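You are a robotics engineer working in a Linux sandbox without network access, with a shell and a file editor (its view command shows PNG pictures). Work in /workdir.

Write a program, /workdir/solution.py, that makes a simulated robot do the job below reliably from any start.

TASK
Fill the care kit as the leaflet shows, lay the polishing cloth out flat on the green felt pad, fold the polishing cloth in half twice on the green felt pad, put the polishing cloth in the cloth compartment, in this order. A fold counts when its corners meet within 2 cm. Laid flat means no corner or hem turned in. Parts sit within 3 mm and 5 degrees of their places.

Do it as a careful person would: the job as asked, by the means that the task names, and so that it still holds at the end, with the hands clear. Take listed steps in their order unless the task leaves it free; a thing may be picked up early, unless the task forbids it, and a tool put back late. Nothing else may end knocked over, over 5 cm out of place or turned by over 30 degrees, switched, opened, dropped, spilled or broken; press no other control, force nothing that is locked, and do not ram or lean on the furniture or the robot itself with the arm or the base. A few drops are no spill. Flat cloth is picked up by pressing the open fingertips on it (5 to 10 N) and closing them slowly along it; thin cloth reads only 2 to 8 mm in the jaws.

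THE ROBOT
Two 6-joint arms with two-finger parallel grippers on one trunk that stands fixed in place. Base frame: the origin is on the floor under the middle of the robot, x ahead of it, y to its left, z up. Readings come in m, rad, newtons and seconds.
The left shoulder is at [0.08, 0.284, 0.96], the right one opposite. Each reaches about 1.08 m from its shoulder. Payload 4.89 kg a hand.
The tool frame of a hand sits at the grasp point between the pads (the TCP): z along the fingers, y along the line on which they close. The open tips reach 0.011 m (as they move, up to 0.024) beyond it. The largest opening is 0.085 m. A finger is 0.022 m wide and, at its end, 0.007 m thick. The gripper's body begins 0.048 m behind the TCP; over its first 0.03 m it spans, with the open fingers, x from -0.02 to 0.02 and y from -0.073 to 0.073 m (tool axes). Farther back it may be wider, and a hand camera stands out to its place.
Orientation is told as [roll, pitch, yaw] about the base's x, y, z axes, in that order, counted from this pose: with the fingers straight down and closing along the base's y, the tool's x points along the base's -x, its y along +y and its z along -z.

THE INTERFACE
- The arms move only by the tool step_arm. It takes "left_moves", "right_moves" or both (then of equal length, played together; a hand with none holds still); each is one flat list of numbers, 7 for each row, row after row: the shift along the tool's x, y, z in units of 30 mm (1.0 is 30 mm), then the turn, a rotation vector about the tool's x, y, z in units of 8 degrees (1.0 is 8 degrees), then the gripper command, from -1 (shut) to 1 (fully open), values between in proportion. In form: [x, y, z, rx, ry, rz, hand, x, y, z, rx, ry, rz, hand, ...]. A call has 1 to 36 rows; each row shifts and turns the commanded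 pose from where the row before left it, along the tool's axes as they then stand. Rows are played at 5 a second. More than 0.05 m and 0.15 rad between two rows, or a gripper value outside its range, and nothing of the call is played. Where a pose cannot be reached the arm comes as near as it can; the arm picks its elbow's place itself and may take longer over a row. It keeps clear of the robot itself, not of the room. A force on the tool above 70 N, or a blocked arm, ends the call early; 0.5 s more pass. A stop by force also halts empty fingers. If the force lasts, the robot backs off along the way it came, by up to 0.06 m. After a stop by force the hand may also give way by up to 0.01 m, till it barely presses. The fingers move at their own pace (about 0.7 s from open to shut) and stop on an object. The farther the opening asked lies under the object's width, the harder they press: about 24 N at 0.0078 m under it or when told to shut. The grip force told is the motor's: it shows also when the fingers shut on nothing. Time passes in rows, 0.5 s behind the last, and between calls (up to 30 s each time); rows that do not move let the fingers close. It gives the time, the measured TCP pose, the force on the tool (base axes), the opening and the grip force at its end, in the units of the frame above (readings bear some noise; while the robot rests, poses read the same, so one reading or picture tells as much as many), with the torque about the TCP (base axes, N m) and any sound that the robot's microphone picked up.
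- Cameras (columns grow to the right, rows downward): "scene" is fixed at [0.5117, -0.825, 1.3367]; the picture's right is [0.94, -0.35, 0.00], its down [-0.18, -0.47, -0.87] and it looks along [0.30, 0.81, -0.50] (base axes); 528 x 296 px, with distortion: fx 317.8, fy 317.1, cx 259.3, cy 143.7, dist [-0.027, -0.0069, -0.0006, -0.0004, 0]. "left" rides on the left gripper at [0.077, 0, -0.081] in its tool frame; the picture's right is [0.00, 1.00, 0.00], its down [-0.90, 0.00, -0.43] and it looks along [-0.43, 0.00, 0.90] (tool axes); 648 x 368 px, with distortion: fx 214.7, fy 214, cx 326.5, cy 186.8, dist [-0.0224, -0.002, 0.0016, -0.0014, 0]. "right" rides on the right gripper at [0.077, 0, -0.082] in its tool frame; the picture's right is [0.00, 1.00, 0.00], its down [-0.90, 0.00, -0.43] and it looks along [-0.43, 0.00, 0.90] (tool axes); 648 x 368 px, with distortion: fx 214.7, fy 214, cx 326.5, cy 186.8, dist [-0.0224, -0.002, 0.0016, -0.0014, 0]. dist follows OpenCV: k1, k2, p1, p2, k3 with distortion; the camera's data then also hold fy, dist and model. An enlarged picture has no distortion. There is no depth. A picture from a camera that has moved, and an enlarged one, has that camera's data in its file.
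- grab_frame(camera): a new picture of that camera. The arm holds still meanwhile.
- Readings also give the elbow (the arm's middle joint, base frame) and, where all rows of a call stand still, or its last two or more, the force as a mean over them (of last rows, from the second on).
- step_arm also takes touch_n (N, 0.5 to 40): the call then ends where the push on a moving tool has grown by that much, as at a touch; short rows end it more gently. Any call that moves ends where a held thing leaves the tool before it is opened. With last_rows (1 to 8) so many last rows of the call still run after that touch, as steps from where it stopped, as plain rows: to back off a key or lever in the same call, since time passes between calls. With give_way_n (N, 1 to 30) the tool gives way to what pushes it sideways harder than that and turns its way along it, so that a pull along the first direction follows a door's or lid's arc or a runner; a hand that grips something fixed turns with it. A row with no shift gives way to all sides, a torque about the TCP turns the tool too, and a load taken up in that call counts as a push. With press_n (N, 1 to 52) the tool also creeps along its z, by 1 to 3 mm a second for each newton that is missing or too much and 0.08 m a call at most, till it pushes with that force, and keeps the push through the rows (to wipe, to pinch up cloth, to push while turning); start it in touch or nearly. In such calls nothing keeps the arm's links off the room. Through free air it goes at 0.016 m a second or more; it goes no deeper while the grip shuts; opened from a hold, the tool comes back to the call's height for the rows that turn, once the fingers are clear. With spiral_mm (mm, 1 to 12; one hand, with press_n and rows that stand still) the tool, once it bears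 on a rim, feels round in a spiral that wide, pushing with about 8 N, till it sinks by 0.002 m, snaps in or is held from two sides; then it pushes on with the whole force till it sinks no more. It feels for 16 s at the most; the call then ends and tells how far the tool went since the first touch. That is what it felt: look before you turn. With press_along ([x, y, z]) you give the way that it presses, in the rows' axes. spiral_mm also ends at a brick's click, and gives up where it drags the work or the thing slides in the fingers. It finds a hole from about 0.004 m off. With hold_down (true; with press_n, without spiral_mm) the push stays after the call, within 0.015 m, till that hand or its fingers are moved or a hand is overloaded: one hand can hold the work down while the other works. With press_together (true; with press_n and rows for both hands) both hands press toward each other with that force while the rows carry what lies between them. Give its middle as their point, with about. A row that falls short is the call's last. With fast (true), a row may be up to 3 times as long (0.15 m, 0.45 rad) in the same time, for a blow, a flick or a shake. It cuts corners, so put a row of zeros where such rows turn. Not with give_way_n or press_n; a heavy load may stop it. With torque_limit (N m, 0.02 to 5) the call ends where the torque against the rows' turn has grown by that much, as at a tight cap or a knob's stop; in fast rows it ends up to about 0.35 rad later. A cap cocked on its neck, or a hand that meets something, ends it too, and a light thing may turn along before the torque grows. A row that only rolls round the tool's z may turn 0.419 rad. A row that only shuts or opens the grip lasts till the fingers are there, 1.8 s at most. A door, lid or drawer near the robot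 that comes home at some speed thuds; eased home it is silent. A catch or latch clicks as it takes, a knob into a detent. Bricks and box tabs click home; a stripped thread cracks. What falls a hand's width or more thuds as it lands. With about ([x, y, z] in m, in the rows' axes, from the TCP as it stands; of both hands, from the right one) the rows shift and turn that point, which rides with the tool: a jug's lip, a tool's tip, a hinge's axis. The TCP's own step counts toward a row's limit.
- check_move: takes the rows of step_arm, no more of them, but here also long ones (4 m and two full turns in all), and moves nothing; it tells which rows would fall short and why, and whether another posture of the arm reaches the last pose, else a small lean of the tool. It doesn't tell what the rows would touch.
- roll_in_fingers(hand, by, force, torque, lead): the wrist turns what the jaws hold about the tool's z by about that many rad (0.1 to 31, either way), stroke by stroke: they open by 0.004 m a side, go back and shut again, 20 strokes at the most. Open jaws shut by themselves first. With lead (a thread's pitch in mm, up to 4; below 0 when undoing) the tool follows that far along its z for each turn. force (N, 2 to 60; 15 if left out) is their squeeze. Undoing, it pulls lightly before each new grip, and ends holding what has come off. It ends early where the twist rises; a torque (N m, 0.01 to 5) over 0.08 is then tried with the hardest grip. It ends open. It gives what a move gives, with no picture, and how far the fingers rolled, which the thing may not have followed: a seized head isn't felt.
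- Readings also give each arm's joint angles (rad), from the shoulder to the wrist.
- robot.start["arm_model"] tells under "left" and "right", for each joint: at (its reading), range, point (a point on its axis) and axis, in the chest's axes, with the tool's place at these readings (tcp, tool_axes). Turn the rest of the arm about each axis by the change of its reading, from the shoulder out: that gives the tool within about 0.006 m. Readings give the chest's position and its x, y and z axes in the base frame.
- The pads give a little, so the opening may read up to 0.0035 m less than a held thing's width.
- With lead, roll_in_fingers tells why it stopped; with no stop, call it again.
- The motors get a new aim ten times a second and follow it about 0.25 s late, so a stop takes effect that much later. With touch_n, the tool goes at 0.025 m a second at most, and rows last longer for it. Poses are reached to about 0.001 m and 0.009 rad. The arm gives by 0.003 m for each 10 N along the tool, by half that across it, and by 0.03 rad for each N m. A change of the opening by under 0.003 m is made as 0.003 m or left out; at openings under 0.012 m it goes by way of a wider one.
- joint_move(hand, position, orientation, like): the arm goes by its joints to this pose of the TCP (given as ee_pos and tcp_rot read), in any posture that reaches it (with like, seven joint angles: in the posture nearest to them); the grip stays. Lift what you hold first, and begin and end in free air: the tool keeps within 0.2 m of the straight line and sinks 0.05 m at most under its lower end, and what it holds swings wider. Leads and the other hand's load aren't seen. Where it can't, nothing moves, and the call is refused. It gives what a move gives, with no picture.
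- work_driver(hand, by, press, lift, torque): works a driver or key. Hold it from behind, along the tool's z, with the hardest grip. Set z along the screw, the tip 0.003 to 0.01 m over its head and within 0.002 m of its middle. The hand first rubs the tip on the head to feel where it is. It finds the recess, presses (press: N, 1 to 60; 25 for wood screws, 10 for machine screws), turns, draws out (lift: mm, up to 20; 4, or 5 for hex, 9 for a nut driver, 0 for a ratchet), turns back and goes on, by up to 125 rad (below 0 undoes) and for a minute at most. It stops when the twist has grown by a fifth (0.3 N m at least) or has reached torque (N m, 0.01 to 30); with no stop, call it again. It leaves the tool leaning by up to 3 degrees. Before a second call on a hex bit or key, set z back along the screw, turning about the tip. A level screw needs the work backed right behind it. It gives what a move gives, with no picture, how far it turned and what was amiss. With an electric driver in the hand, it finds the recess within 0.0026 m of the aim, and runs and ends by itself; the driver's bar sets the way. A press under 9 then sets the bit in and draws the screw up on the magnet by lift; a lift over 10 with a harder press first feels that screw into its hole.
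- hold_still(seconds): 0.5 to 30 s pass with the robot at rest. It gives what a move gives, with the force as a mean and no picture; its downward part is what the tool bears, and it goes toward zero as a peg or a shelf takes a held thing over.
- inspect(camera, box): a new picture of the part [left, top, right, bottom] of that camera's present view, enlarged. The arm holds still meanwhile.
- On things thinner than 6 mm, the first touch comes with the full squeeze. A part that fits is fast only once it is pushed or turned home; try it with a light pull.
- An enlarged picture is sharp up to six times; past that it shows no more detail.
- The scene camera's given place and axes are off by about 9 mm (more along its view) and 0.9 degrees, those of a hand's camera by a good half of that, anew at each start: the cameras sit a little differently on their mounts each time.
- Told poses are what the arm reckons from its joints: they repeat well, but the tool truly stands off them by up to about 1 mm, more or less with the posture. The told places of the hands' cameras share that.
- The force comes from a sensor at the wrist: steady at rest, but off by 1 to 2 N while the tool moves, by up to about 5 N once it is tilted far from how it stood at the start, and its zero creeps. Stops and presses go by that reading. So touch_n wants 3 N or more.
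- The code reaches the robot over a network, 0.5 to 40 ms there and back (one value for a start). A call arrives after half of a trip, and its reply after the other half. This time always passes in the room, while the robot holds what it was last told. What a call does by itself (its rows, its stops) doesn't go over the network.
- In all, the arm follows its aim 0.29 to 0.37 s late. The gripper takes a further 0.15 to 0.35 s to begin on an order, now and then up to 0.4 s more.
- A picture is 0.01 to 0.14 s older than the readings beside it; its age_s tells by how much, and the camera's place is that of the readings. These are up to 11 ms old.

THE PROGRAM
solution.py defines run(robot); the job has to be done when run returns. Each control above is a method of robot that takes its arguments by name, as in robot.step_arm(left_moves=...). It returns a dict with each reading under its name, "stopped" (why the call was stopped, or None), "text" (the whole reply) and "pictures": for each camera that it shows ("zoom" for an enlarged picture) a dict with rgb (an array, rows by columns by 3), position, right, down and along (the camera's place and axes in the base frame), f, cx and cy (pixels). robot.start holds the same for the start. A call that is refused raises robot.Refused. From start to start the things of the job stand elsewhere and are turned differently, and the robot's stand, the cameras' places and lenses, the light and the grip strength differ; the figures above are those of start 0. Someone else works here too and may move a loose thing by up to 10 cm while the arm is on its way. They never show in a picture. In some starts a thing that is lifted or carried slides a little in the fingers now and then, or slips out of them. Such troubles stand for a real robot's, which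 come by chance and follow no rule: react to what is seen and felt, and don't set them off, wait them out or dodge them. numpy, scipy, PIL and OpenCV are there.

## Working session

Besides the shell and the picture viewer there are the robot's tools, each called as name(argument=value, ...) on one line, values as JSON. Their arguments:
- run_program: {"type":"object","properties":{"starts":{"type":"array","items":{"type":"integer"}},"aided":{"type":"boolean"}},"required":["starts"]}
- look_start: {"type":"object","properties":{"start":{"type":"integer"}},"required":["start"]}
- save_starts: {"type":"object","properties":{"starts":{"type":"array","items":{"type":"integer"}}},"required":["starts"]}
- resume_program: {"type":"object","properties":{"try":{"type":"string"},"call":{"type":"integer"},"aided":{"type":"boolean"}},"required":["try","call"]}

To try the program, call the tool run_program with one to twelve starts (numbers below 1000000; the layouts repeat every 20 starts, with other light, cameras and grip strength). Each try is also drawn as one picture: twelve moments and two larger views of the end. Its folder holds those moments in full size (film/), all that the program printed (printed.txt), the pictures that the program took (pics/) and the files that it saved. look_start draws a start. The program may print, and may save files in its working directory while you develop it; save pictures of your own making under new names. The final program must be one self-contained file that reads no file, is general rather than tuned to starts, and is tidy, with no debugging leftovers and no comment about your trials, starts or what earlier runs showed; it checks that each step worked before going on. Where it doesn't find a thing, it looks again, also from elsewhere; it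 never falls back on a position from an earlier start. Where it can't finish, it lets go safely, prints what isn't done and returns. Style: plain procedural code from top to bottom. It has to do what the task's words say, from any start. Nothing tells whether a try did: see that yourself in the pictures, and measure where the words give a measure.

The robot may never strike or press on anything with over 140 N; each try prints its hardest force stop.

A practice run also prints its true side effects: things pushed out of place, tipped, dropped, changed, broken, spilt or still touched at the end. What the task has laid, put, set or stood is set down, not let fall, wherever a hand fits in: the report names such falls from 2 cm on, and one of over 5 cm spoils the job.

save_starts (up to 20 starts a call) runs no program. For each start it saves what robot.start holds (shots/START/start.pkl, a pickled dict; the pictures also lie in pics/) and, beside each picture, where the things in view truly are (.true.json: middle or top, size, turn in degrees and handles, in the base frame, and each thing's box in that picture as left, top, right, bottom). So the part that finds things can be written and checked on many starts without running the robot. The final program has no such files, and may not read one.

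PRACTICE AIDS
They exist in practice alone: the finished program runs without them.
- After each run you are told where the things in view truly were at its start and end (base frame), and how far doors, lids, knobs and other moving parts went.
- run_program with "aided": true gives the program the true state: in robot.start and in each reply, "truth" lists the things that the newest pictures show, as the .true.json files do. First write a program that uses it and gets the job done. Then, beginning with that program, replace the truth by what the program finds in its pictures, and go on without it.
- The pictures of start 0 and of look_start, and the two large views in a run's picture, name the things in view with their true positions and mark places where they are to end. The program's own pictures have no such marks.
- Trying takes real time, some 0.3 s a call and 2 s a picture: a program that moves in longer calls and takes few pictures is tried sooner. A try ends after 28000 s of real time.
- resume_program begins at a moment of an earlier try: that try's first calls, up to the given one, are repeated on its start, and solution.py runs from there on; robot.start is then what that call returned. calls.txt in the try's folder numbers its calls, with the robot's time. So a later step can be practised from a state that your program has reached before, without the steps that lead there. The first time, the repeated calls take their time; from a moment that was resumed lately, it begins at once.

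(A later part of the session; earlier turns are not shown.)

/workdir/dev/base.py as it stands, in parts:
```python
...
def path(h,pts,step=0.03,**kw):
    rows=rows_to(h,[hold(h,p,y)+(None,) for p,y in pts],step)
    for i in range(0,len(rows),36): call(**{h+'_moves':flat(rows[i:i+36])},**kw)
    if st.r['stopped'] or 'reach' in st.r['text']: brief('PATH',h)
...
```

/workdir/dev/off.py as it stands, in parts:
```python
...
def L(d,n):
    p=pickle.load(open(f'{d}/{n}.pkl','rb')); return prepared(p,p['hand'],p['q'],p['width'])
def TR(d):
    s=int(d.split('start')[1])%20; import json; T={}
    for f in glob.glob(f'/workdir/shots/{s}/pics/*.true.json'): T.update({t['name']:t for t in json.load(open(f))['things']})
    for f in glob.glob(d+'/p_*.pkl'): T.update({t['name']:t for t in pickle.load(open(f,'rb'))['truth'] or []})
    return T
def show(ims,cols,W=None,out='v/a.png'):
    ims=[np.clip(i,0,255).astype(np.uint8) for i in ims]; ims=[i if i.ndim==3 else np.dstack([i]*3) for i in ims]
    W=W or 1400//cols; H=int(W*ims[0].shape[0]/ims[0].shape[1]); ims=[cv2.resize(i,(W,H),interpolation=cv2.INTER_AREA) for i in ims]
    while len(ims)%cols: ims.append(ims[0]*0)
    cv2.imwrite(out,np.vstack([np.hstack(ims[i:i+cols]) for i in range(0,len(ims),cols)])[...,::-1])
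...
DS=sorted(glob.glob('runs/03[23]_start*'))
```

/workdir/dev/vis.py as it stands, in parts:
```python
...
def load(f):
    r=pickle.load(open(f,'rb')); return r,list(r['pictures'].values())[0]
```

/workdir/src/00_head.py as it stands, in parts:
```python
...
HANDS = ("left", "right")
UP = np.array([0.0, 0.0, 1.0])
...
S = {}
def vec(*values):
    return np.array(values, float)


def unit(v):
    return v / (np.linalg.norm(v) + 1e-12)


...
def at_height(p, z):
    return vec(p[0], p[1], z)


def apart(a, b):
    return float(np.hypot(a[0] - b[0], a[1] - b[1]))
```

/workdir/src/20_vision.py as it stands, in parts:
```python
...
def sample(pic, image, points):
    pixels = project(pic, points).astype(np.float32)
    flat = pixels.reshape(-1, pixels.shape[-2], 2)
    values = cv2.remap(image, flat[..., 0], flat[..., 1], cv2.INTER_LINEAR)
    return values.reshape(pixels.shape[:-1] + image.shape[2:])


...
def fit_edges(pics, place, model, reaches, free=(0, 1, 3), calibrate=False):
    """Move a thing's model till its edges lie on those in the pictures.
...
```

```bash
cd /workdir && cat dev/base.py dev/e14.py dev/e16.py dev/e18.py dev/e21.py dev/e22.py dev/e23.py; cat dev/mp.py dev/m1.py dev/m4.py; nproc; free -g
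```

```text
import numpy as np, cv2, pickle, time
from scipy.spatial.transform import Rotation as Rot
R0=np.diag([-1.,1.,-1.])
def ori(roll=0,pitch=0,yaw=0): return Rot.from_euler('xyz',[roll,pitch,yaw]).as_matrix()@R0
class S: pass
st=S()
def init(robot):
    st.robot=robot; st.r=robot.start; st.grip={'left':1.,'right':1.}; st.n=0
def pose(h): return np.array(st.r[h+'_ee_pos'],float), ori(*st.r[h+'_tcp_rot'])
def rows_to(h,way,step=0.045,rstep=0.14):
    p,R=pose(h); rows=[]; g=st.grip[h]
    for w in way:
        q,Q=np.array(w[0],float),w[1]
        if Q is None: Q=R
        g1=w[2] if len(w)>2 and w[2] is not None else g
        rv=Rot.from_matrix(R.T@Q).as_rotvec()
        n=max(1,int(np.ceil(max(np.linalg.norm(q-p)/step,np.linalg.norm(rv)/rstep))))
        d=(q-p)/n
        for i in range(n):
            rows.append(list(R.T@d/0.03)+list(rv/n/np.radians(8))+[g1])
            R=R@Rot.from_rotvec(rv/n).as_matrix()
        p=q; g=g1
    st.grip[h]=g
    return rows
def go(h,p,R=None,g=None,step=0.045,**kw):
    rows=rows_to(h,[(p,R,g)],step)
    for i in range(0,len(rows),36):
        st.r=st.robot.step_arm(**{h+'_moves':[float(x) for r in rows[i:i+36] for x in r]},**kw)
        if st.r['stopped']:
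            if 'as was asked' not in st.r['stopped']: print('stopped',st.r['stopped'])
            break
    return st.r
def keep(name,r):
    pickle.dump({k:v for k,v in r.items()},open(name+'.pkl','wb'))
def stretch(h,p,R):
    s=1 if h=='left' else -1
    b=np.array([0.06,0.42*s,0.96]); off=-0.134*s
    w=np.array(p)-0.2421*R[:,2]-b
    r=np.hypot(w[0],w[1]); th=np.arctan2(w[1],w[0])-np.arcsin(off/r)
    n=np.array([-np.sin(th),np.cos(th),0]); a=np.cross(R[:,2],n); a/=np.linalg.norm(a)
    return np.linalg.norm(w-0.1*a-off*n)
def truth(r=None):
    return {t['name']:t for t in (r or st.r)['truth']}
def call(**kw):
    t0=time.time()
    st.r=st.robot.step_arm(**kw); st.n+=1
    return st.r
def flat(rows): return [float(x) for r in rows for x in r]
def brief(tag,h):
    r=st.r; print(f"{tag:10s} t={r['t']:.1f} p={r[h+'_ee_pos']} rot={r[h+'_tcp_rot']} F={r[h+'_wrist_force']} w={r[h+'_width']} ff={r[h+'_finger_force']}",(r['stopped'] or '')[:70], [l[:150] for l in r['text'].split('\n') if not l.startswith(('chest','left joints','right joints','left_','right_','t:','stopped'))])
def G(w): return float(np.clip(w/0.085*2-1,-1,1))
def both(wl,wr,n,**kw):
    rows={}
    for h,w in (('left',wl),('right',wr)):
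        p,R=pose(h); out=[]
        for k,(q,Q,g) in enumerate(w):
            q=np.array(q,float); rv=Rot.from_matrix(R.T@Q).as_rotvec(); m=n[k]; d=(q-p)/m
            for i in range(m):
                out.append(list(R.T@d/0.03)+list(rv/m/np.radians(8))+[g]); R=R@Rot.from_rotvec(rv/m).as_matrix()
            p=q; st.grip[h]=g
        rows[h]=out
    for i in range(0,len(rows['left']),36):
        call(left_moves=flat(rows['left'][i:i+36]),right_moves=flat(rows['right'][i:i+36]),**kw)
        if st.r['stopped']:
            if 'as was asked' not in st.r['stopped']: print('stopped',st.r['stopped'])
            break
def shot(name,cam,box=None,at=None,size=0.3):
    if at is not None:
        if cam=='scene':
            if not hasattr(st,'scene'): st.scene=st.robot.start['pictures'].get('scene') or st.robot.grab_frame(camera='scene')['pictures']['scene']
            pic=st.scene
        else:
            p,R=pose(cam); pic=dict(position=p+R@[0.077,0,-0.081],right=R@[0,1,0],down=R@[-0.903,0,-0.429],along=R@[-0.429,0,0.903],f=214.7,cx=326.5,cy=186.8)
        d=np.array(at)-pic['position']; z=d@pic['along']; u=pic['f']*(d@pic['right'])/z+pic['cx']; v=pic['f']*(d@pic['down'])/z+pic['cy']; s=pic['f']*size/z/2
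        W,H=(528,296) if cam=='scene' else (648,368)
        box=[int(max(0,u-s)),int(max(0,v-s)),int(min(W,u+s)),int(min(H,v+s))]
    r=st.robot.inspect(camera=cam,box=box) if box else st.robot.grab_frame(camera=cam)
    r['state']=st.r; keep(name,r)
    cv2.imwrite(name+'.png',list(r['pictures'].values())[0]['rgb'][...,::-1])
    for t in r.get('truth',[]):
        if 'polishing' in t['name']:
            st.cloth=t; print('   ',name,t['own_corners'],t['top_z'],t['lies_open'])
    return r
def pinch(h,p,R,w=0.04,press=6,rows=8):
    p=np.array(p,float)
    go(h,p+[0,0,0.09],R,G(w))
    go(h,p+[0,0,0.032],R,G(w)); brief('above',h)
    go(h,p+[0,0,0.010],R,G(w),touch_n=4); brief('touch',h)
    rs=[[0]*6+[G(w)]]*2+[[0]*6+[G(w*(1-(i+1)/rows))] for i in range(rows)]+[[0]*6+[-1]]*2
    call(**{h+'_moves':flat(rs)},press_n=press); st.grip[h]=-1; brief('pinch',h)
def tilt_for(h,p,yaw,lim=0.79,lo=0):
    for t in range(lo,80,2):
        if stretch(h,p,ori(0,-np.radians(t),yaw))<lim: return -np.radians(t)
    return -np.radians(60)
def tips(p,R,ext=0.023):
    return np.array(p,float)-R[:,2]*ext+[0,0,0.011*abs(R[2,0])]
def pinch2(h,p,R,w=0.04,press=6,rows=6):
    q=tips(p,R)
    go(h,q+[0,0,0.07],R,G(w))
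    go(h,q+[0,0,0.012],R,G(w))
    go(h,q+[0,0,-0.012],R,G(w),touch_n=4); brief('touch',h)
    rs=[[0]*6+[G(w)]]*1+[[0]*6+[G(w*(1-(i+1)/rows))] for i in range(rows)]+[[0]*6+[-1]]*2
    call(**{h+'_moves':flat(rs)},press_n=press,press_along=[float(x) for x in R.T@[0,0,-1]]); st.grip[h]=-1; brief('pinch',h)
def resume(robot):
    init(robot)
    for h in ('left','right'): st.grip[h]=-1 if st.r[h+'_width']<0.012 else G(st.r[h+'_width'])
def corners(): return np.array(st.cloth['own_corners'])
def release(h,w=0.035,up=0.08):
    p,R=pose(h); go(h,p,R,G(w)); go(h,p+[0,0,up],R,G(w))
def proj(pic,P):
    P=np.asarray(P,float)-pic['position']
    z=P@pic['along']; x=P@pic['right']/z; y=P@pic['down']/z
    if 'dist' in pic:
        k1,k2,p1,p2,k3=pic['dist']; r2=x*x+y*y; k=1+k1*r2+k2*r2*r2+k3*r2**3
        x,y=x*k+2*p1*x*y+p2*(r2+2*x*x), y*k+p1*(r2+2*y*y)+2*p2*x*y
    return np.stack([pic['f']*x+pic['cx'],pic.get('fy',pic['f'])*y+pic['cy']],-1)
def topview(pic,c,half=0.25,z=0.744,res=0.001):
    g=np.arange(half,-half,-res); X,Y=np.meshgrid(c[0]+g,c[1]+g,indexing='ij')
    uv=proj(pic,np.stack([X,Y,np.full_like(X,z)],-1)).astype(np.float32)
    return cv2.remap(pic['rgb'],uv[...,0],uv[...,1],cv2.INTER_LINEAR)
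def top(name,c,h='left',z=1.08,half=0.25,move=True):
    if move:
        x=c[0]-0.02
        while stretch(h,[x,c[1],z],ori())>0.80: x-=0.01
        go(h,[x,c[1],z],ori(),1)
    r=shot(name,h,[176,30,476,280]); im=topview(r['pictures']['zoom'],c,half)
    if hasattr(st,'cloth'):
        for i,q in enumerate(corners()):
            u=(int((c[1]+half-q[1])*1000),int((c[0]+half-q[0])*1000)); cv2.circle(im,u,4,(255,0,255),1); cv2.putText(im,str(i),(u[0]+5,u[1]),0,0.4,(255,0,255))
    cv2.imwrite(name+'_t.png',im[...,::-1]); return r
def rz(a): return np.array([[np.cos(a),-np.sin(a)],[np.sin(a),np.cos(a)]])
BASE={'left':np.array([0.06,0.42]),'right':np.array([0.06,-0.42])}
def hold(h,tip,yaw,lim=0.785):
    d=np.array(tip[:2])-BASE[h]; d/=np.linalg.norm(d)
    for t in np.radians(np.arange(0,66,1)):
        R=Rot.from_rotvec(t*np.array([d[1],-d[0],0])).as_matrix()@ori(0,0,yaw); p=np.array(tip)-0.022*R[:,2]
        if stretch(h,p,R)<lim: break
    return p,R
def pair(way,step=0.03,**kw):
    wl=[];wr=[];n=[]; last={h:pose(h) for h in BASE}
    for (a,ya),(b,yb) in way:
        new={'left':hold('left',a,ya),'right':hold('right',b,yb)}
        n.append(max(1,int(np.ceil(max(max(np.linalg.norm(new[h][0]-last[h][0])/step,Rot.from_matrix(new[h][1].T@last[h][1]).magnitude()/0.13) for h in BASE)))))
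        wl.append((*new['left'],st.grip['left'])); wr.append((*new['right'],st.grip['right'])); last=new
    both(wl,wr,n,**kw)
def tip(h):
    p,R=pose(h); return p+0.022*R[:,2]
def pinch3(h,p,yaw,w=0.035,press=6,rows=5):
    R=ori(0,tilt_for(h,np.array(p)+[0,0,0.03],yaw,0.795),yaw); q=tips(p,R)
    go(h,q+[0,0,0.07]-R[:,2]*0.02,R,G(w))
    go(h,q+[0,0,0.010],R,G(w))
    go(h,q+[0,0,-0.012],R,G(w),touch_n=4)
    rs=[[0]*6+[G(w*(1-(i+1)/rows))] for i in range(rows)]+[[0]*6+[-1]]
    call(**{h+'_moves':flat(rs)},press_n=press,press_along=[float(x) for x in R.T@[0,0,-1]]); st.grip[h]=-1; brief('pinch',h)
def u(a): return np.array([np.cos(a),np.sin(a),0])
def let_go(hs,w=0.03,up=0.08):
    for h in hs: st.grip[h]=G(w)
    call(**{h+'_moves':flat([[0]*6+[G(w)]]*2) for h in hs})
    call(**{h+'_moves':flat([list(pose(h)[1].T@([0,0,up/3]-pose(h)[1][:,2]*0.005)/0.03)+[0,0,0,G(w)]]*3) for h in hs})
def park(h,P): go(h,[0.6,P[1]-0.33 if h=='right' else P[1]+0.35,1.0],ori())
LAY={0: [0.742, -0.123], 1: [0.743, -0.076], 2: [0.752, -0.131], 3: [0.653, -0.134], 4: [0.689, -0.104], 5: [0.66, -0.166], 6: [0.671, -0.163], 7: [0.669, -0.192], 8: [0.735, -0.18], 9: [0.683, -0.308], 10: [0.698, -0.188], 11: [0.687, -0.068], 12: [0.693, -0.183], 13: [0.644, -0.224], 14: [0.66, -0.125], 15: [0.685, -0.12], 16: [0.695, -0.23], 17: [0.655, -0.197], 18: [0.702, -0.263], 19: [0.748, -0.152]}
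def layout():
    c=np.array(truth(st.robot.start)["cork block"]["centre"][:2]); return min(LAY,key=lambda k:np.linalg.norm(c-LAY[k]))
def pinch4(h,p,R,w=0.035,press=6,rows=5,end=0.0):
    q=tips(p,R)
    go(h,q+[0,0,0.07]-R[:,2]*0.02,R,G(w))
    go(h,q+[0,0,0.014],R,G(w))
    go(h,q+[0,0,-0.012],R,G(w),touch_n=4)
    rs=[[0]*6+[G(w+(end-w)*(i+1)/rows)] for i in range(rows)]+[[0]*6+[G(end)]]
    call(**{h+'_moves':flat(rs)},press_n=press,press_along=[float(x) for x in R.T@[0,0,-1]]); st.grip[h]=G(end); brief('pinch',h)
def path(h,pts,step=0.03,**kw):
    rows=rows_to(h,[hold(h,p,y)+(None,) for p,y in pts],step)
    for i in range(0,len(rows),36): call(**{h+'_moves':flat(rows[i:i+36])},**kw)
    if st.r['stopped'] or 'reach' in st.r['text']: brief('PATH',h)
V=lambda *a: np.array(a,float)
def aim(h,at,dist,yaw,elev):
    a=V(np.cos(elev)*np.cos(yaw),np.cos(elev)*np.sin(yaw),-np.sin(elev)); R=ori(0,-(np.pi/2-elev)+0.443-0.25,yaw)
    return np.array(at)-a*dist-R@[0.077,0,-0.081],R
FLIP=np.diag([-1.,-1.,1.])
def rotz(a): return Rot.from_rotvec([0,0,a]).as_matrix()
def tpath(h,pts,step=0.03,**kw):
    rows=rows_to(h,[(np.array(p)-0.023*R[:,2],R,None) for p,R in pts],step)
    for i in range(0,len(rows),36): call(**{h+'_moves':flat(rows[i:i+36])},**kw)
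    if (st.r['stopped'] and 'as was asked' not in st.r['stopped']) or 'reach' in st.r['text']: brief('PATH',h)
def grip(h,w,n=2):
    call(**{h+'_moves':flat([[0]*6+[G(w)]]*n)}); st.grip[h]=G(w)
def pinch5(h,p,R,w=0.03,rows=4,end=0.0,push=0.002):
    q=tips(p,R); dn=list(R.T@[0,0,-push]/0.03)
    tp=np.array(p)+[0,0,0.011*abs(R[2,0])]
    st.grip[h]=G(w); tpath(h,[(tp+[0,0,0.06],R),(tp+[0,0,0.008],R)],step=0.04)
    go(h,q+[0,0,-0.008],R,G(w),touch_n=3); brief('touch',h)
    rs=[dn+[0]*3+[G(w)]]+[[0]*6+[G(w+(end-w)*(i+1)/rows)] for i in range(rows)]+[[0]*6+[G(end)]]
    call(**{h+'_moves':flat(rs)}); st.grip[h]=G(end); brief('pinch',h)
def unpinch(h,w=0.035,rows=4,push=0.0015):
    p,R=pose(h); go(h,p+[0,0,-0.02],R,touch_n=3); dn=list(R.T@[0,0,-push]/0.03)
    rs=[dn+[0]*3+[st.grip[h]]]+[[0]*6+[G(w*(i+1)/rows)] for i in range(rows)]+[[0]*6+[G(w)]]
    call(**{h+'_moves':flat(rs)}); st.grip[h]=G(w); brief('unpinch',h); go(h,pose(h)[0]+[0,0,0.05])
def unit(v): return v/np.linalg.norm(v)
def duo(way,step=0.03,**kw):
    wl=[];wr=[];n=[]; last={h:pose(h) for h in BASE}
    for a,b in way:
        new={h:(np.array(p)-0.023*R[:,2],R) for h,(p,R) in zip(BASE,(a,b))}
        n.append(max(1,int(np.ceil(max(max(np.linalg.norm(new[h][0]-last[h][0])/step,Rot.from_matrix(new[h][1].T@last[h][1]).magnitude()/0.13) for h in BASE)))))
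        wl.append((*new['left'],st.grip['left'])); wr.append((*new['right'],st.grip['right'])); last=new
    both(wl,wr,n,**kw)
    if 'reach' in st.r['text']: brief('DUO','left')
def pinch6(h,p,R,w=0.04,rows=6,push=0.0027,shift=V(0,0,0)):
    q=tips(p,R); dn=list(R.T@[0,0,-push]/0.03)
    tp=np.array(p)+[0,0,0.011*abs(R[2,0])]
    st.grip[h]=G(w); tpath(h,[(tp+[0,0,0.06],R),(tp+[0,0,0.010],R)],step=0.04)
    go(h,q+[0,0,-0.008],R,G(w),touch_n=3)
    rs=[dn+[0]*3+[G(w)]]+[list(R.T@shift/rows/0.03)+[0]*3+[G(w-w*(i+1)/rows)] for i in range(rows)]+[[0]*6+[-1]]
    call(**{h+'_moves':flat(rs)}); st.grip[h]=-1; brief('pinch',h)
def pinch7(h,p,R,w=0.04,rows=6,press=10):
    q=tips(p,R); tp=np.array(p)+[0,0,0.011*abs(R[2,0])]
    st.grip[h]=G(w); tpath(h,[(tp+[0,0,0.06],R),(tp+[0,0,0.012],R)],step=0.04)
    go(h,q+[0,0,-0.008],R,G(w),touch_n=3)
    al=[float(x) for x in R.T@[0,0,-1]]
    call(**{h+'_moves':flat([[0]*6+[G(w)]]*3)},press_n=press,press_along=al); brief('press',h)
    rs=[[0]*6+[G(w-w*(i+1)/rows)] for i in range(rows)]+[[0]*6+[-1]]
    call(**{h+'_moves':flat(rs)},press_n=press,press_along=al); st.grip[h]=-1; brief('pinch',h)
def lean(yaw,tx,ty=0):
    return Rot.from_rotvec([ty,-tx,0]).as_matrix()@ori(0,0,yaw)
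def run(robot):
    init(robot); t0=time.time()
    T=truth(); c=np.array(T['polishing cloth']['own_corners']); m=np.array(T['polishing cloth']['centre']); P=np.array(T['green felt pad']['top'])
    mode={3:0,4:1,6:2,9:3}[layout()]
    d=(m-c[1])[:2]; d/=np.linalg.norm(d); yaw=np.arctan2(d[1],d[0])+0.1; th=np.radians(38)
    def O(yaw,th): return ori(0,-th,yaw)
    R=O(yaw,th); depth=[0.008,0.013][mode%2]
    p=V(*c[1][:2],0.74+0.011*np.sin(th)+0.002)+depth*u(yaw)
    st.grip['left']=G(0.028)
    tpath('left',[(p-0.08*R[:,2],R),(p-0.04*u(yaw)+[0,0,0.005],R)]); 
    tpath('left',[(p,R)],step=0.01); shot('p0','left',[276,170,376,270])
    grip('left',0.0); brief('grip','left'); shot('p1','left',[276,170,376,270])
    ex=P[0]-0.2; Y=P[1]+0.06; R2=O(-np.pi/2,[-0.8,-0.3][mode//2])
    tpath('left',[(p+[0.03,0,0.1],O(yaw,0.5)),(V(ex+0.1,Y+0.15,1.12),O(0,0)),(V(ex-0.12,Y,1.12),R2),(V(ex-0.12,Y,0.85),R2),(V(ex-0.03,Y,0.77),R2)])
    go('right',[ex-0.2,Y-0.45,0.90],ori(0,-0.9,1.1))
    shot('h0','right',at=[ex-0.03,Y,0.62],size=0.5)
    tpath('left',[(V(ex+0.12,Y,0.765),R2),(V(ex+0.26,Y,0.765),O(-np.pi/2,-0.3))],step=0.02)
    shot('h1','right',at=[ex+0.05,Y,0.68],size=0.5)
    path('left',[(V(ex+0.42,Y,0.765),-np.pi/2),(V(ex+0.43,Y,0.755),-np.pi/2)],step=0.02)
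    let_go(['left'])
    top('t0',P+[0.03,0.05,0]); print(time.time()-t0)
def unit(v): return v/np.linalg.norm(v)
def run(robot):
    resume(robot); t0=time.time(); P=V(0.795,0.065,0.743); ex=P[0]-0.2
    shot('x','right'); c=corners(); c[:,2]=0.743
    e1=unit(c[1]-c[2]); e3=V(-e1[1],e1[0],0)
    if MODE[0]=='par': p=c[2]+0.031*e3+0.013*e1; yaw=np.arctan2(e3[1],e3[0])-np.pi/2; y2=np.pi/2
    else: p=c[2]+0.031*e1+0.013*e3; yaw=np.arctan2(e1[1],e1[0])-np.pi/2; y2=0
    go('right',[p[0]-0.03,p[1]-0.1,0.88],ori(0,0,yaw))
    pinch5("right",p,ori(0,0,yaw),w=0.042,rows=6,push=0.003); shot("p0","right",[276,170,376,270])
    d=np.linalg.norm((tip('left')-tip('right'))[:2])-0.003; print('d',d)
    yl=P[1]+0.143-0.008; L=lambda x,z: (V(ex+x,yl,z),-np.pi/2); Rr=lambda x,z: (V(ex+x,yl-d,z),y2)
    if MODE[1]=='drag':
        a=tip('left'); b=tip('right'); way=[]; a0=np.arctan2(*(b-a)[[1,0]])
        for s in (0.25,0.5,0.75,1):
            l=a+(L(0.27,0.76)[0]-a)*s; r=l+d*u(a0+(-np.pi/2-a0)*s); r[2]=0.76
            way.append(((l,-np.pi/2),(r,yaw+(y2-yaw)*s)))
        pair(way+[(L(0.335,0.755),Rr(0.335,0.755))],step=0.02)
    else:
        a=tip('left'); b=tip('right')
        pair([((a+[-0.03,0,0.1],-np.pi/2),(b+[-0.03,0,0.1],yaw)),(L(0.03,0.98),Rr(0.03,0.98)),(L(-0.07,0.95),Rr(-0.07,0.95)),(L(-0.07,0.8),Rr(-0.07,0.8)),(L(0,0.765),Rr(0,0.765)),(L(0.31,0.76),Rr(0.31,0.76)),(L(0.335,0.755),Rr(0.335,0.755))],step=0.025)
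    brief('L','left'); brief('R','right')
    let_go(['left','right']); park('right',P)
    top('t0',P); print(time.time()-t0)
def run(robot):
    resume(robot); t0=time.time(); P=V(0.795,0.065,0.743)
    shot('x','left'); c=corners(); c[:,2]=0.743
    X=unit(c[1]-c[0]+c[2]-c[3]); Y=V(-X[1],X[0],0); yaw=np.arctan2(X[1],X[0])
    Rl=ori(0,0,yaw-np.pi/2); Rr=ori(0,0,yaw+np.pi/2); a=(c[0]+c[1])/2-0.014*Y; b=(c[3]+c[2])/2+0.014*Y
    pinch6('left',a,Rl,w=0.04); pinch6('right',b,Rr,w=0.04)
    a=tip('left'); b=tip('right')
    W=lambda x,z: ((a+V(x,0,z),Rl),(b+V(x,0,z),Rr))
    duo([W(0,0.08),W(0.05,0.16)],step=0.02); shot('s0','scene',at=P+[0,0,0.05],size=0.4)
    duo([W(0.05,0.135),W(0.02,0.125),W(-0.04,0.08),W(-0.12,0.008)],step=0.015); shot('s1','scene',at=P,size=0.4)
    let_go(['left','right']); park('right',P)
    top('t0',P); c=corners(); c[:,2]=0.743
    m=np.array(st.cloth['centre']); Y=unit(c[1]+c[0]-c[2]-c[3]); m=m+Y*((c.mean(0)-m)@Y); m[2]=0.743; R=ori(0,0,np.arctan2(Y[1],Y[0])-np.pi/2)
    pinch6('left',m,R,w=0.045); a=tip('left')
    tpath('left',[(a+V(0,0,0.08),R),(a+V(0,0.06,0.17),R)],step=0.02); shot('s2','scene',at=a+[0,0,0.05],size=0.4)
    tpath('left',[(a+V(0,0.06+y,z),R) for y,z in [(0,0.135),(-0.03,0.125),(-0.09,0.08),(-0.17,0.008)]],step=0.015); shot('s3','scene',at=a,size=0.4)
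    let_go(['left'])
    top('t1',P); print(time.time()-t0)
def lean(yaw,tx,ty):
    return Rot.from_rotvec([ty,-tx,0]).as_matrix()@ori(0,0,yaw)
def run(robot):
    resume(robot); t0=time.time(); P=V(0.795,0.065,0.743); ex=P[0]-0.2
    a=tip('left'); b=tip('right'); d=np.linalg.norm(a-b); m0=(a+b)/2; print('d',d)
    xm=ex-0.025+0.145; y0=P[1]-0.11
    def W(x,y,z,ang,t=0.0):
        c=V(x,y,0.745+z); e=u(np.pi/2+ang)*d/2
        return ((c+e,lean(-np.pi/2+ang,0,-t)),(c-e,lean(np.pi/2+ang,0,t)))
    way=[W(m0[0]+(xm-m0[0])*s,m0[1]+(y0-m0[1])*s,0.17,-np.pi/2*s,0.25*s) for s in np.linspace(0.125,1,8)]
    duo(way,step=0.02); brief('rot','left'); brief('rot','right'); shot('s0','scene',at=P+[0,0,0.05],size=0.5)
    duo([W(xm,y0+y,z,-np.pi/2,0.25) for y,z in [(0,0.135),(0.03,0.125),(0.09,0.08),(0.17,0.008)]],step=0.015); brief('lay','left'); shot('s1','scene',at=P,size=0.5)
    let_go(['left','right']); go('right',[0.5,P[1]-0.35,0.95],ori())
    top('t0',P-[0.06,0,0]); print(time.time()-t0)
def run(robot):
    resume(robot); t0=time.time(); P=V(0.795,0.065,0.743); ex=P[0]-0.2; y=0.074; yw=-np.pi/2
    st.grip['left']=G(0.055)
    tpath('left',[(V(0.7,y,0.9),lean(yw,0)),(V(ex-0.06,y,0.85),lean(yw,0.9)),(V(ex-0.06,y,0.732),lean(yw,1.35)),(V(ex-0.003,y,0.732),lean(yw,1.35))],step=0.04); brief('at','left')
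    go('right',[0.6,-0.25,0.90],ori(0,-0.9,1.4))
    shot('c0','right',at=[ex,y,0.74],size=0.25)
    p,R=pose('left'); call(left_moves=flat([list(R.T@V(-0.001,0,0.004)/0.03)+[0,0,0,G(w)] for w in (0.04,0.025,0.01,0)]+[[0]*6+[-1]]*2)); st.grip['left']=-1; brief('grip','left')
    shot('c1','right',at=[ex,y,0.74],size=0.25)
    hx=0.712; r=0.122
    A=lambda a,t,r=r: (V(hx-r*np.cos(a),y,0.752+r*np.sin(a)),lean(yw,t))
    tpath('left',[A(0.4,1.0),A(0.8,0.7),A(1.2,0.35),A(1.57,0.0)],step=0.02); shot('c2','right',at=[hx,y,0.8],size=0.35)
    tpath('left',[A(1.95,-0.15,0.12),A(2.35,-0.2,0.118)],step=0.02); shot('c3','right',at=[hx+0.05,y,0.8],size=0.35); brief('mid','left')
    tpath('left',[A(2.75,-0.1,0.12),A(3.1,0,0.125)],step=0.02); shot('c4','right',at=[hx+0.05,y,0.78],size=0.35); brief('end','left')
    let_go(['left'],w=0.04); shot('c5','right',at=[hx+0.05,y,0.78],size=0.35)
    go('right',[0.5,P[1]-0.35,0.95],ori())
    top('t0',P); print(time.time()-t0)
def run(robot):
    resume(robot); t0=time.time(); P=V(0.795,0.065,0.743); C=V(0.862,-0.25,0.746); y=0.068; yw=np.pi/2
    go('left',[0.78,0.36,0.86],ori(0,-0.9,-1.7),1)
    shot('c0','left',at=[0.73,y,0.75],size=0.12)
    th=np.radians(35); R=lean(yw,th); cl=V(np.cos(th),0,np.sin(th)); w=0.034; nose=0.717
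    foot=V(nose-0.004,y,0.743+0.007*np.sin(th)+0.0012)
    st.grip['right']=G(w); ext=0.003*R[:,2]
    tpath('right',[(V(0.65,y,0.88),R),(foot+cl*w/2+ext+V(-0.01,0,0.01),R),(foot+cl*w/2+ext+V(-0.01,0,0),R)],step=0.04)
    tpath('right',[(foot+cl*w/2+ext+V(0.008,0,0),R)],step=0.005); brief('at','right')
    shot('c1','left',at=[0.73,y,0.75],size=0.12)
    p,R=pose('right'); call(right_moves=flat([list(R.T@V(0.002,0,-0.0005)/0.03)+[0,0,0,G(w*(1-k/4))] for k in (1,2,3,4)]+[[0]*6+[-1]]*2)); st.grip['right']=-1; brief('grip','right')
    shot('c2','left',at=[0.73,y,0.75],size=0.12)
    a=tip('right')
    tpath('right',[(a+V(0.02,0,0.08),lean(yw,0.3)),(a+V(0.08,0,0.19),lean(yw,0.1))],step=0.02); shot('s0','scene',at=a+[0.08,0,0.1],size=0.35); brief('up','right')
    tpath('right',[(V(C[0]+0.075,C[1],0.96),lean(yw,0.1))],step=0.025)
    tpath('right',[(C+V(x,0,z),lean(yw,t)) for x,z,t in [(0.075,0.145,0.1),(0.05,0.128,0.2),(0,0.085,0.3),(-0.068,0.015,0.3)]],step=0.015); shot('s1','scene',at=C,size=0.35); brief('lay','right')
    let_go(['right'],w=0.025)
    top('t0',C,h='right'); shot('s2','scene',at=C,size=0.3); print(time.time()-t0)
import cv2,numpy as np,sys,glob,pickle
# usage: mp.py cols width glob...   (pkl pictures, turned upright)
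cols=int(sys.argv[1]); W=int(sys.argv[2]); ims=[]
for g in sys.argv[3:]:
    for f in sorted(glob.glob('runs/'+g+'.pkl')):
        im=np.ascontiguousarray(pickle.load(open(f,'rb'))['rgb'][::-1,::-1,::-1]); h,w=im.shape[:2]
        im=cv2.resize(im,(W,int(W*368/648)),interpolation=cv2.INTER_AREA); cv2.putText(im,f[5:-4].replace('_start',' '),(3,12),0,0.4,(255,0,255)); ims.append(im)
while len(ims)%cols: ims.append(ims[0]*0)
cv2.imwrite('v/a.png',np.vstack([np.hstack(ims[i:i+cols]) for i in range(0,len(ims),cols)]))
import cv2,numpy as np,sys,glob
# usage: m1.py run cols name... 
d=glob.glob(f'runs/{sys.argv[1]}*')[0]; cols=int(sys.argv[2]); W=min(480,1400//cols); ims=[]
for n in sys.argv[3:]:
    im=cv2.imread(f'{d}/{n}.png')
    if im is None: im=np.zeros((W,W,3),np.uint8)
    if not n.endswith('_t') and not n.startswith('s'): im=im[::-1,::-1]
    h,w=im.shape[:2]
    if w>h: im=im[:,(w-h)//2:(w+h)//2]
    im=cv2.resize(im,(W,W),interpolation=cv2.INTER_AREA); cv2.putText(im,n,(3,12),0,0.45,(255,0,255)); ims.append(im)
while len(ims)%cols: ims.append(ims[0]*0)
cv2.imwrite('v/a.png',np.vstack([np.hstack(ims[i:i+cols]) for i in range(0,len(ims),cols)]))
import cv2,numpy as np,sys,glob
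# usage: m4.py run name... ; one row per name, one column per start
run=sys.argv[1]; ds=sorted(glob.glob(f'runs/{run}_start*'),key=lambda d:int(d.split('start')[1])); rows=[]
W=min(480,1400//len(ds))
for n in sys.argv[2:]:
    row=[]
    for d in ds:
        im=cv2.imread(f'{d}/{n}.png')
        if im is None: im=np.zeros((W,W,3),np.uint8)
        if not n.endswith('_t') and not n.startswith('s'): im=im[::-1,::-1]
        h,w=im.shape[:2]
        if w>h: im=im[:,(w-h)//2:(w+h)//2]
        im=cv2.resize(im,(W,W),interpolation=cv2.INTER_AREA); cv2.putText(im,d.split('start')[1]+' '+n,(3,12),0,0.45,(255,0,255)); row.append(im)
    rows.append(np.hstack(row))
cv2.imwrite('v/a.png',np.vstack(rows))
2
               total        used        free      shared  buff/cache   available
Mem:               3           0           3           0           0           3
Swap:              0           0           0
```

View /workdir/start0/pics/000_scene.png

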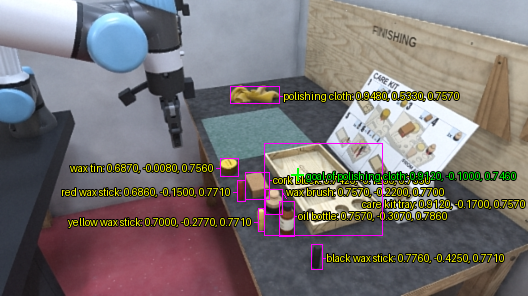

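```bash
cd /workdir && python3 dev/mp.py 3 480 '03[23]_start2[0-8]/R0' '033_start3[0-1]/R0' && cp v/a.png v/b.png && python3 dev/mp.py 6 230 '03[23]_start*/p_oil_bottle' '03[23]_start*/p_black_wax_stick'; ls runs | tail -14
```

```text
030_start9
031_start9
032_start20
032_start21
033_start24
033_start25
033_start26
033_start27
033_start28
033_start29
033_start30
033_start31
033_start32
033_start33
```

View /workdir/v/b.png

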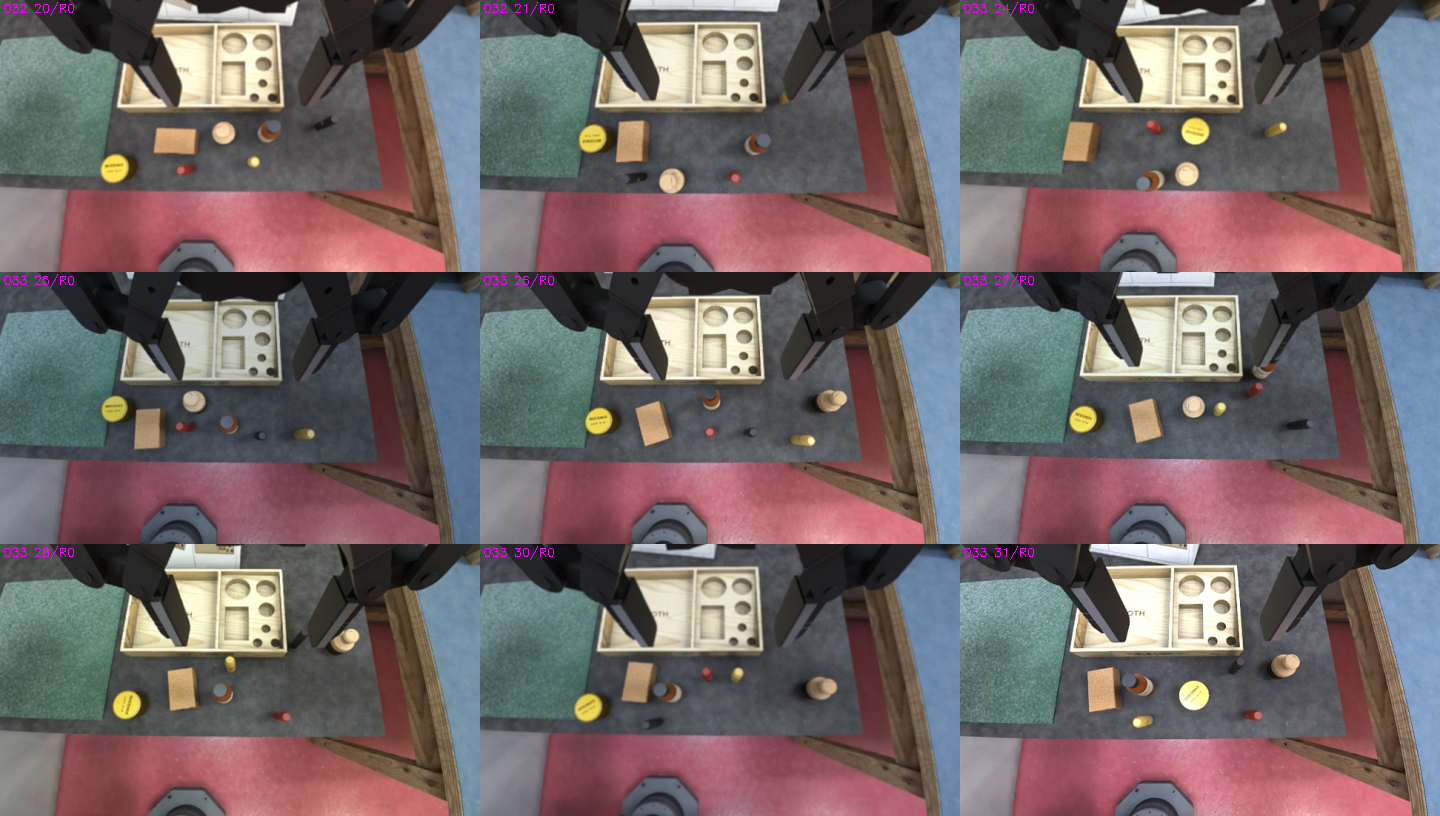

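View /workdir/v/a.png

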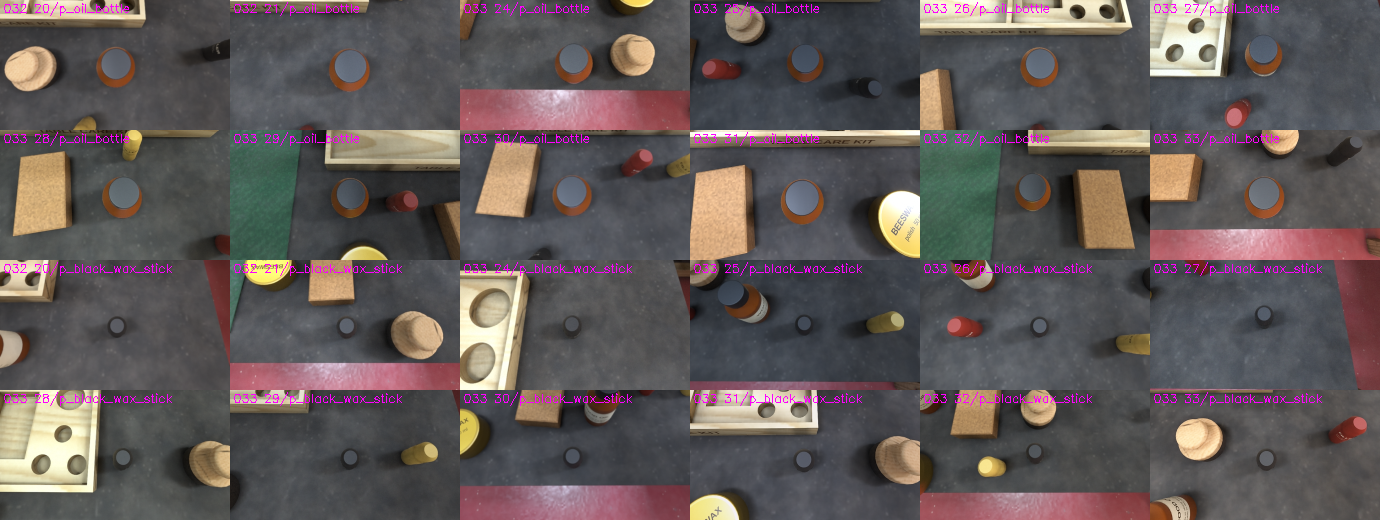

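```bash
cd /workdir && cat > dev/t5.py <<'EOF'
exec(open('dev/off.py').read())
# tone statistics on the true surfaces of parts
import collections
st=collections.defaultdict(list)
for d in DS:
    T=TR(d); S.update(grey={},mount={h:np.zeros(6) for h in HANDS})
    P=vec(*T['green felt pad']['top']); C=P+vec(0.067,-0.385,0); S.update(packed=[],pockets=POCKETS,table=0.74)
    pics=[L(d,f'R{k}') for k in range(4)]
    S['tray'],met=fit_edges(pics,[*C[:2],0.74,0],tray_model,[0.016,0.008,0.004,0.003],(0,1,3),True)
    pickle.dump({k:S[k] for k in ('grey','mount','tray')},open(d+'/calR.pk','wb'))
    pics=[L(d,f'R{k}') for k in range(4)]
    print(d[-2:],np.round(S['mount']['right']*1000),round(met,2),pics[0]['rgb'].shape,L(d,'p_wax_tin')['rgb'].shape,L(d,'Z0')['rgb'].shape)
    for n,r,zs in (('black wax stick',.009,(0.015,0.03,0.045)),('oil bottle',.017,(0.004,0.03,0.057,0.066)),('red wax stick',.009,(0.03,)),('yellow wax stick',.009,(0.03,))):
        c=vec(*T[n]['centre'])
        for p in pics:
            v=unit((p['eye']-c)*[1,1,0]); el=np.arctan2(p['eye'][2]-c[2],apart(p['eye'],c))
            if el>1.2: continue
            for z in zs:
                q=(at_height(c,0.74+z)+v*r*(0.8 if z>0.062 else 1))[None,None]
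                if sample(p,p['free'],q)[0,0]>0.99: st[n,z].append(sample(p,p['tones'],q)[0,0])
for k,v in st.items(): print(k,len(v),*[np.round(np.percentile(v,p,axis=0),2) for p in (10,50,90)])
EOF
python3 dev/t5.py
```

```text
20 [1. 3. 3. 5. 1. 3.] 0.97 (368, 648, 3) (372, 648, 3) (372, 648, 3)
21 [  3.  -1.  11. -10.  -1.   3.] 0.97 (368, 648, 3) (372, 648, 3) (372, 648, 3)
24 [ 1.  0. -2.  0. -2. -9.] 0.96 (368, 648, 3) (372, 648, 3) (372, 648, 3)
25 [ 1.  4. -6.  5.  1. -4.] 0.98 (368, 648, 3) (372, 648, 3) (372, 648, 3)
26 [ 5.  4. -1.  9.  3.  3.] 0.94 (368, 648, 3) (372, 648, 3) (372, 648, 3)
27 [-0. -6. -4.  3.  4. -6.] 0.97 (368, 648, 3) (372, 648, 3) (372, 648, 3)
28 [  8.   0.   5. -11.  -1.  -5.] 0.97 (368, 648, 3) (372, 648, 3) (372, 648, 3)
29 [ 4.  3. -2. -7.  1. -4.] 0.98 (368, 648, 3) (372, 648, 3) (372, 648, 3)
30 [-2.  1.  3.  5.  5.  1.] 0.96 (368, 648, 3) (372, 648, 3) (372, 648, 3)
31 [-0.  0. 16. -2. -8.  6.] 0.98 (368, 648, 3) (372, 648, 3) (372, 648, 3)
32 [-2.  3. -9.  2.  4. -3.] 0.98 (368, 648, 3) (372, 648, 3) (372, 648, 3)
33 [-1.  1.  8. -2.  4.  3.] 0.98 (368, 648, 3) (372, 648, 3) (372, 648, 3)
('black wax stick', 0.015) 24 [ 0.03  0.   -1.25] [ 0.05  0.07 -1.18] [ 0.09  0.13 -1.03]
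('black wax stick', 0.03) 22 [ 0.03  0.02 -1.14] [ 0.06  0.08 -1.01] [ 0.1   0.11 -0.77]
('black wax stick', 0.045) 23 [ 0.04  0.03 -1.04] [ 0.06  0.08 -0.87] [ 0.09  0.15 -0.77]
('oil bottle', 0.004) 19 [ 0.28  0.14 -0.8 ] [ 0.47  0.35 -0.64] [ 0.62  0.64 -0.4 ]
('oil bottle', 0.03) 19 [0.05 0.15 0.21] [0.07 0.19 0.39] [0.1  0.23 0.64]
('oil bottle', 0.057) 18 [ 0.4   0.43 -0.09] [ 0.56  0.62 -0.01] [0.63 0.78 0.19]
('oil bottle', 0.066) 18 [0.5  0.45 0.18] [0.54 0.56 0.36] [0.58 0.65 0.42]
('red wax stick', 0.03) 19 [ 0.67  0.19 -0.17] [ 0.9   0.23 -0.03] [0.98 0.27 0.13]
('yellow wax stick', 0.03) 20 [0.17 0.66 0.21] [0.19 0.71 0.31] [0.21 0.73 0.62]
```

```bash
cd /workdir && cat > dev/t6.py <<'EOF'
exec(open('dev/off.py').read())
ims=[]
for n in ('wax tin','wax brush','oil bottle','red wax stick'):
    c_=[]
    for d in DS:
        T=TR(d); S.update(pickle.load(open(d+'/calR.pk','rb'))); c=at_height(T[n]['centre'],0.74)
        for f in glob.glob(d+'/p_*.pkl'):
            p=L(d,os.path.basename(f)[:-4]); v=unit((p['eye']-c)*[1,1,0]); s=np.cross(UP,v)
            pts=c+np.arange(0.1,-0.03,-0.0004)[:,None,None]*UP+np.arange(-0.04,0.04,0.0004)[None,:,None]*s
            fr=sample(p,p['free'],pts)[100:].mean()
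            if fr>0.97: c_.append((apart(p['eye'],c),sample(p,p['rgb'],pts)))
    c_.sort(key=lambda x:-x[0]); 
    for a,im in c_[:2]:
        im=im.copy()
        for z in range(0,100,10): im[int((100-z)/0.4),95:105]=(255,0,255)
        ims.append(im); print(n,a)
show(ims,8,175)
EOF
python3 dev/t6.py
```

```text
wax tin 0.09195936328372617
wax tin 0.08381570092100615
wax brush 0.09651242751743708
wax brush 0.08627604999813926
oil bottle 0.09117862320845972
oil bottle 0.09078088093260013
red wax stick 0.09689731391654674
red wax stick 0.09345269277363567
```

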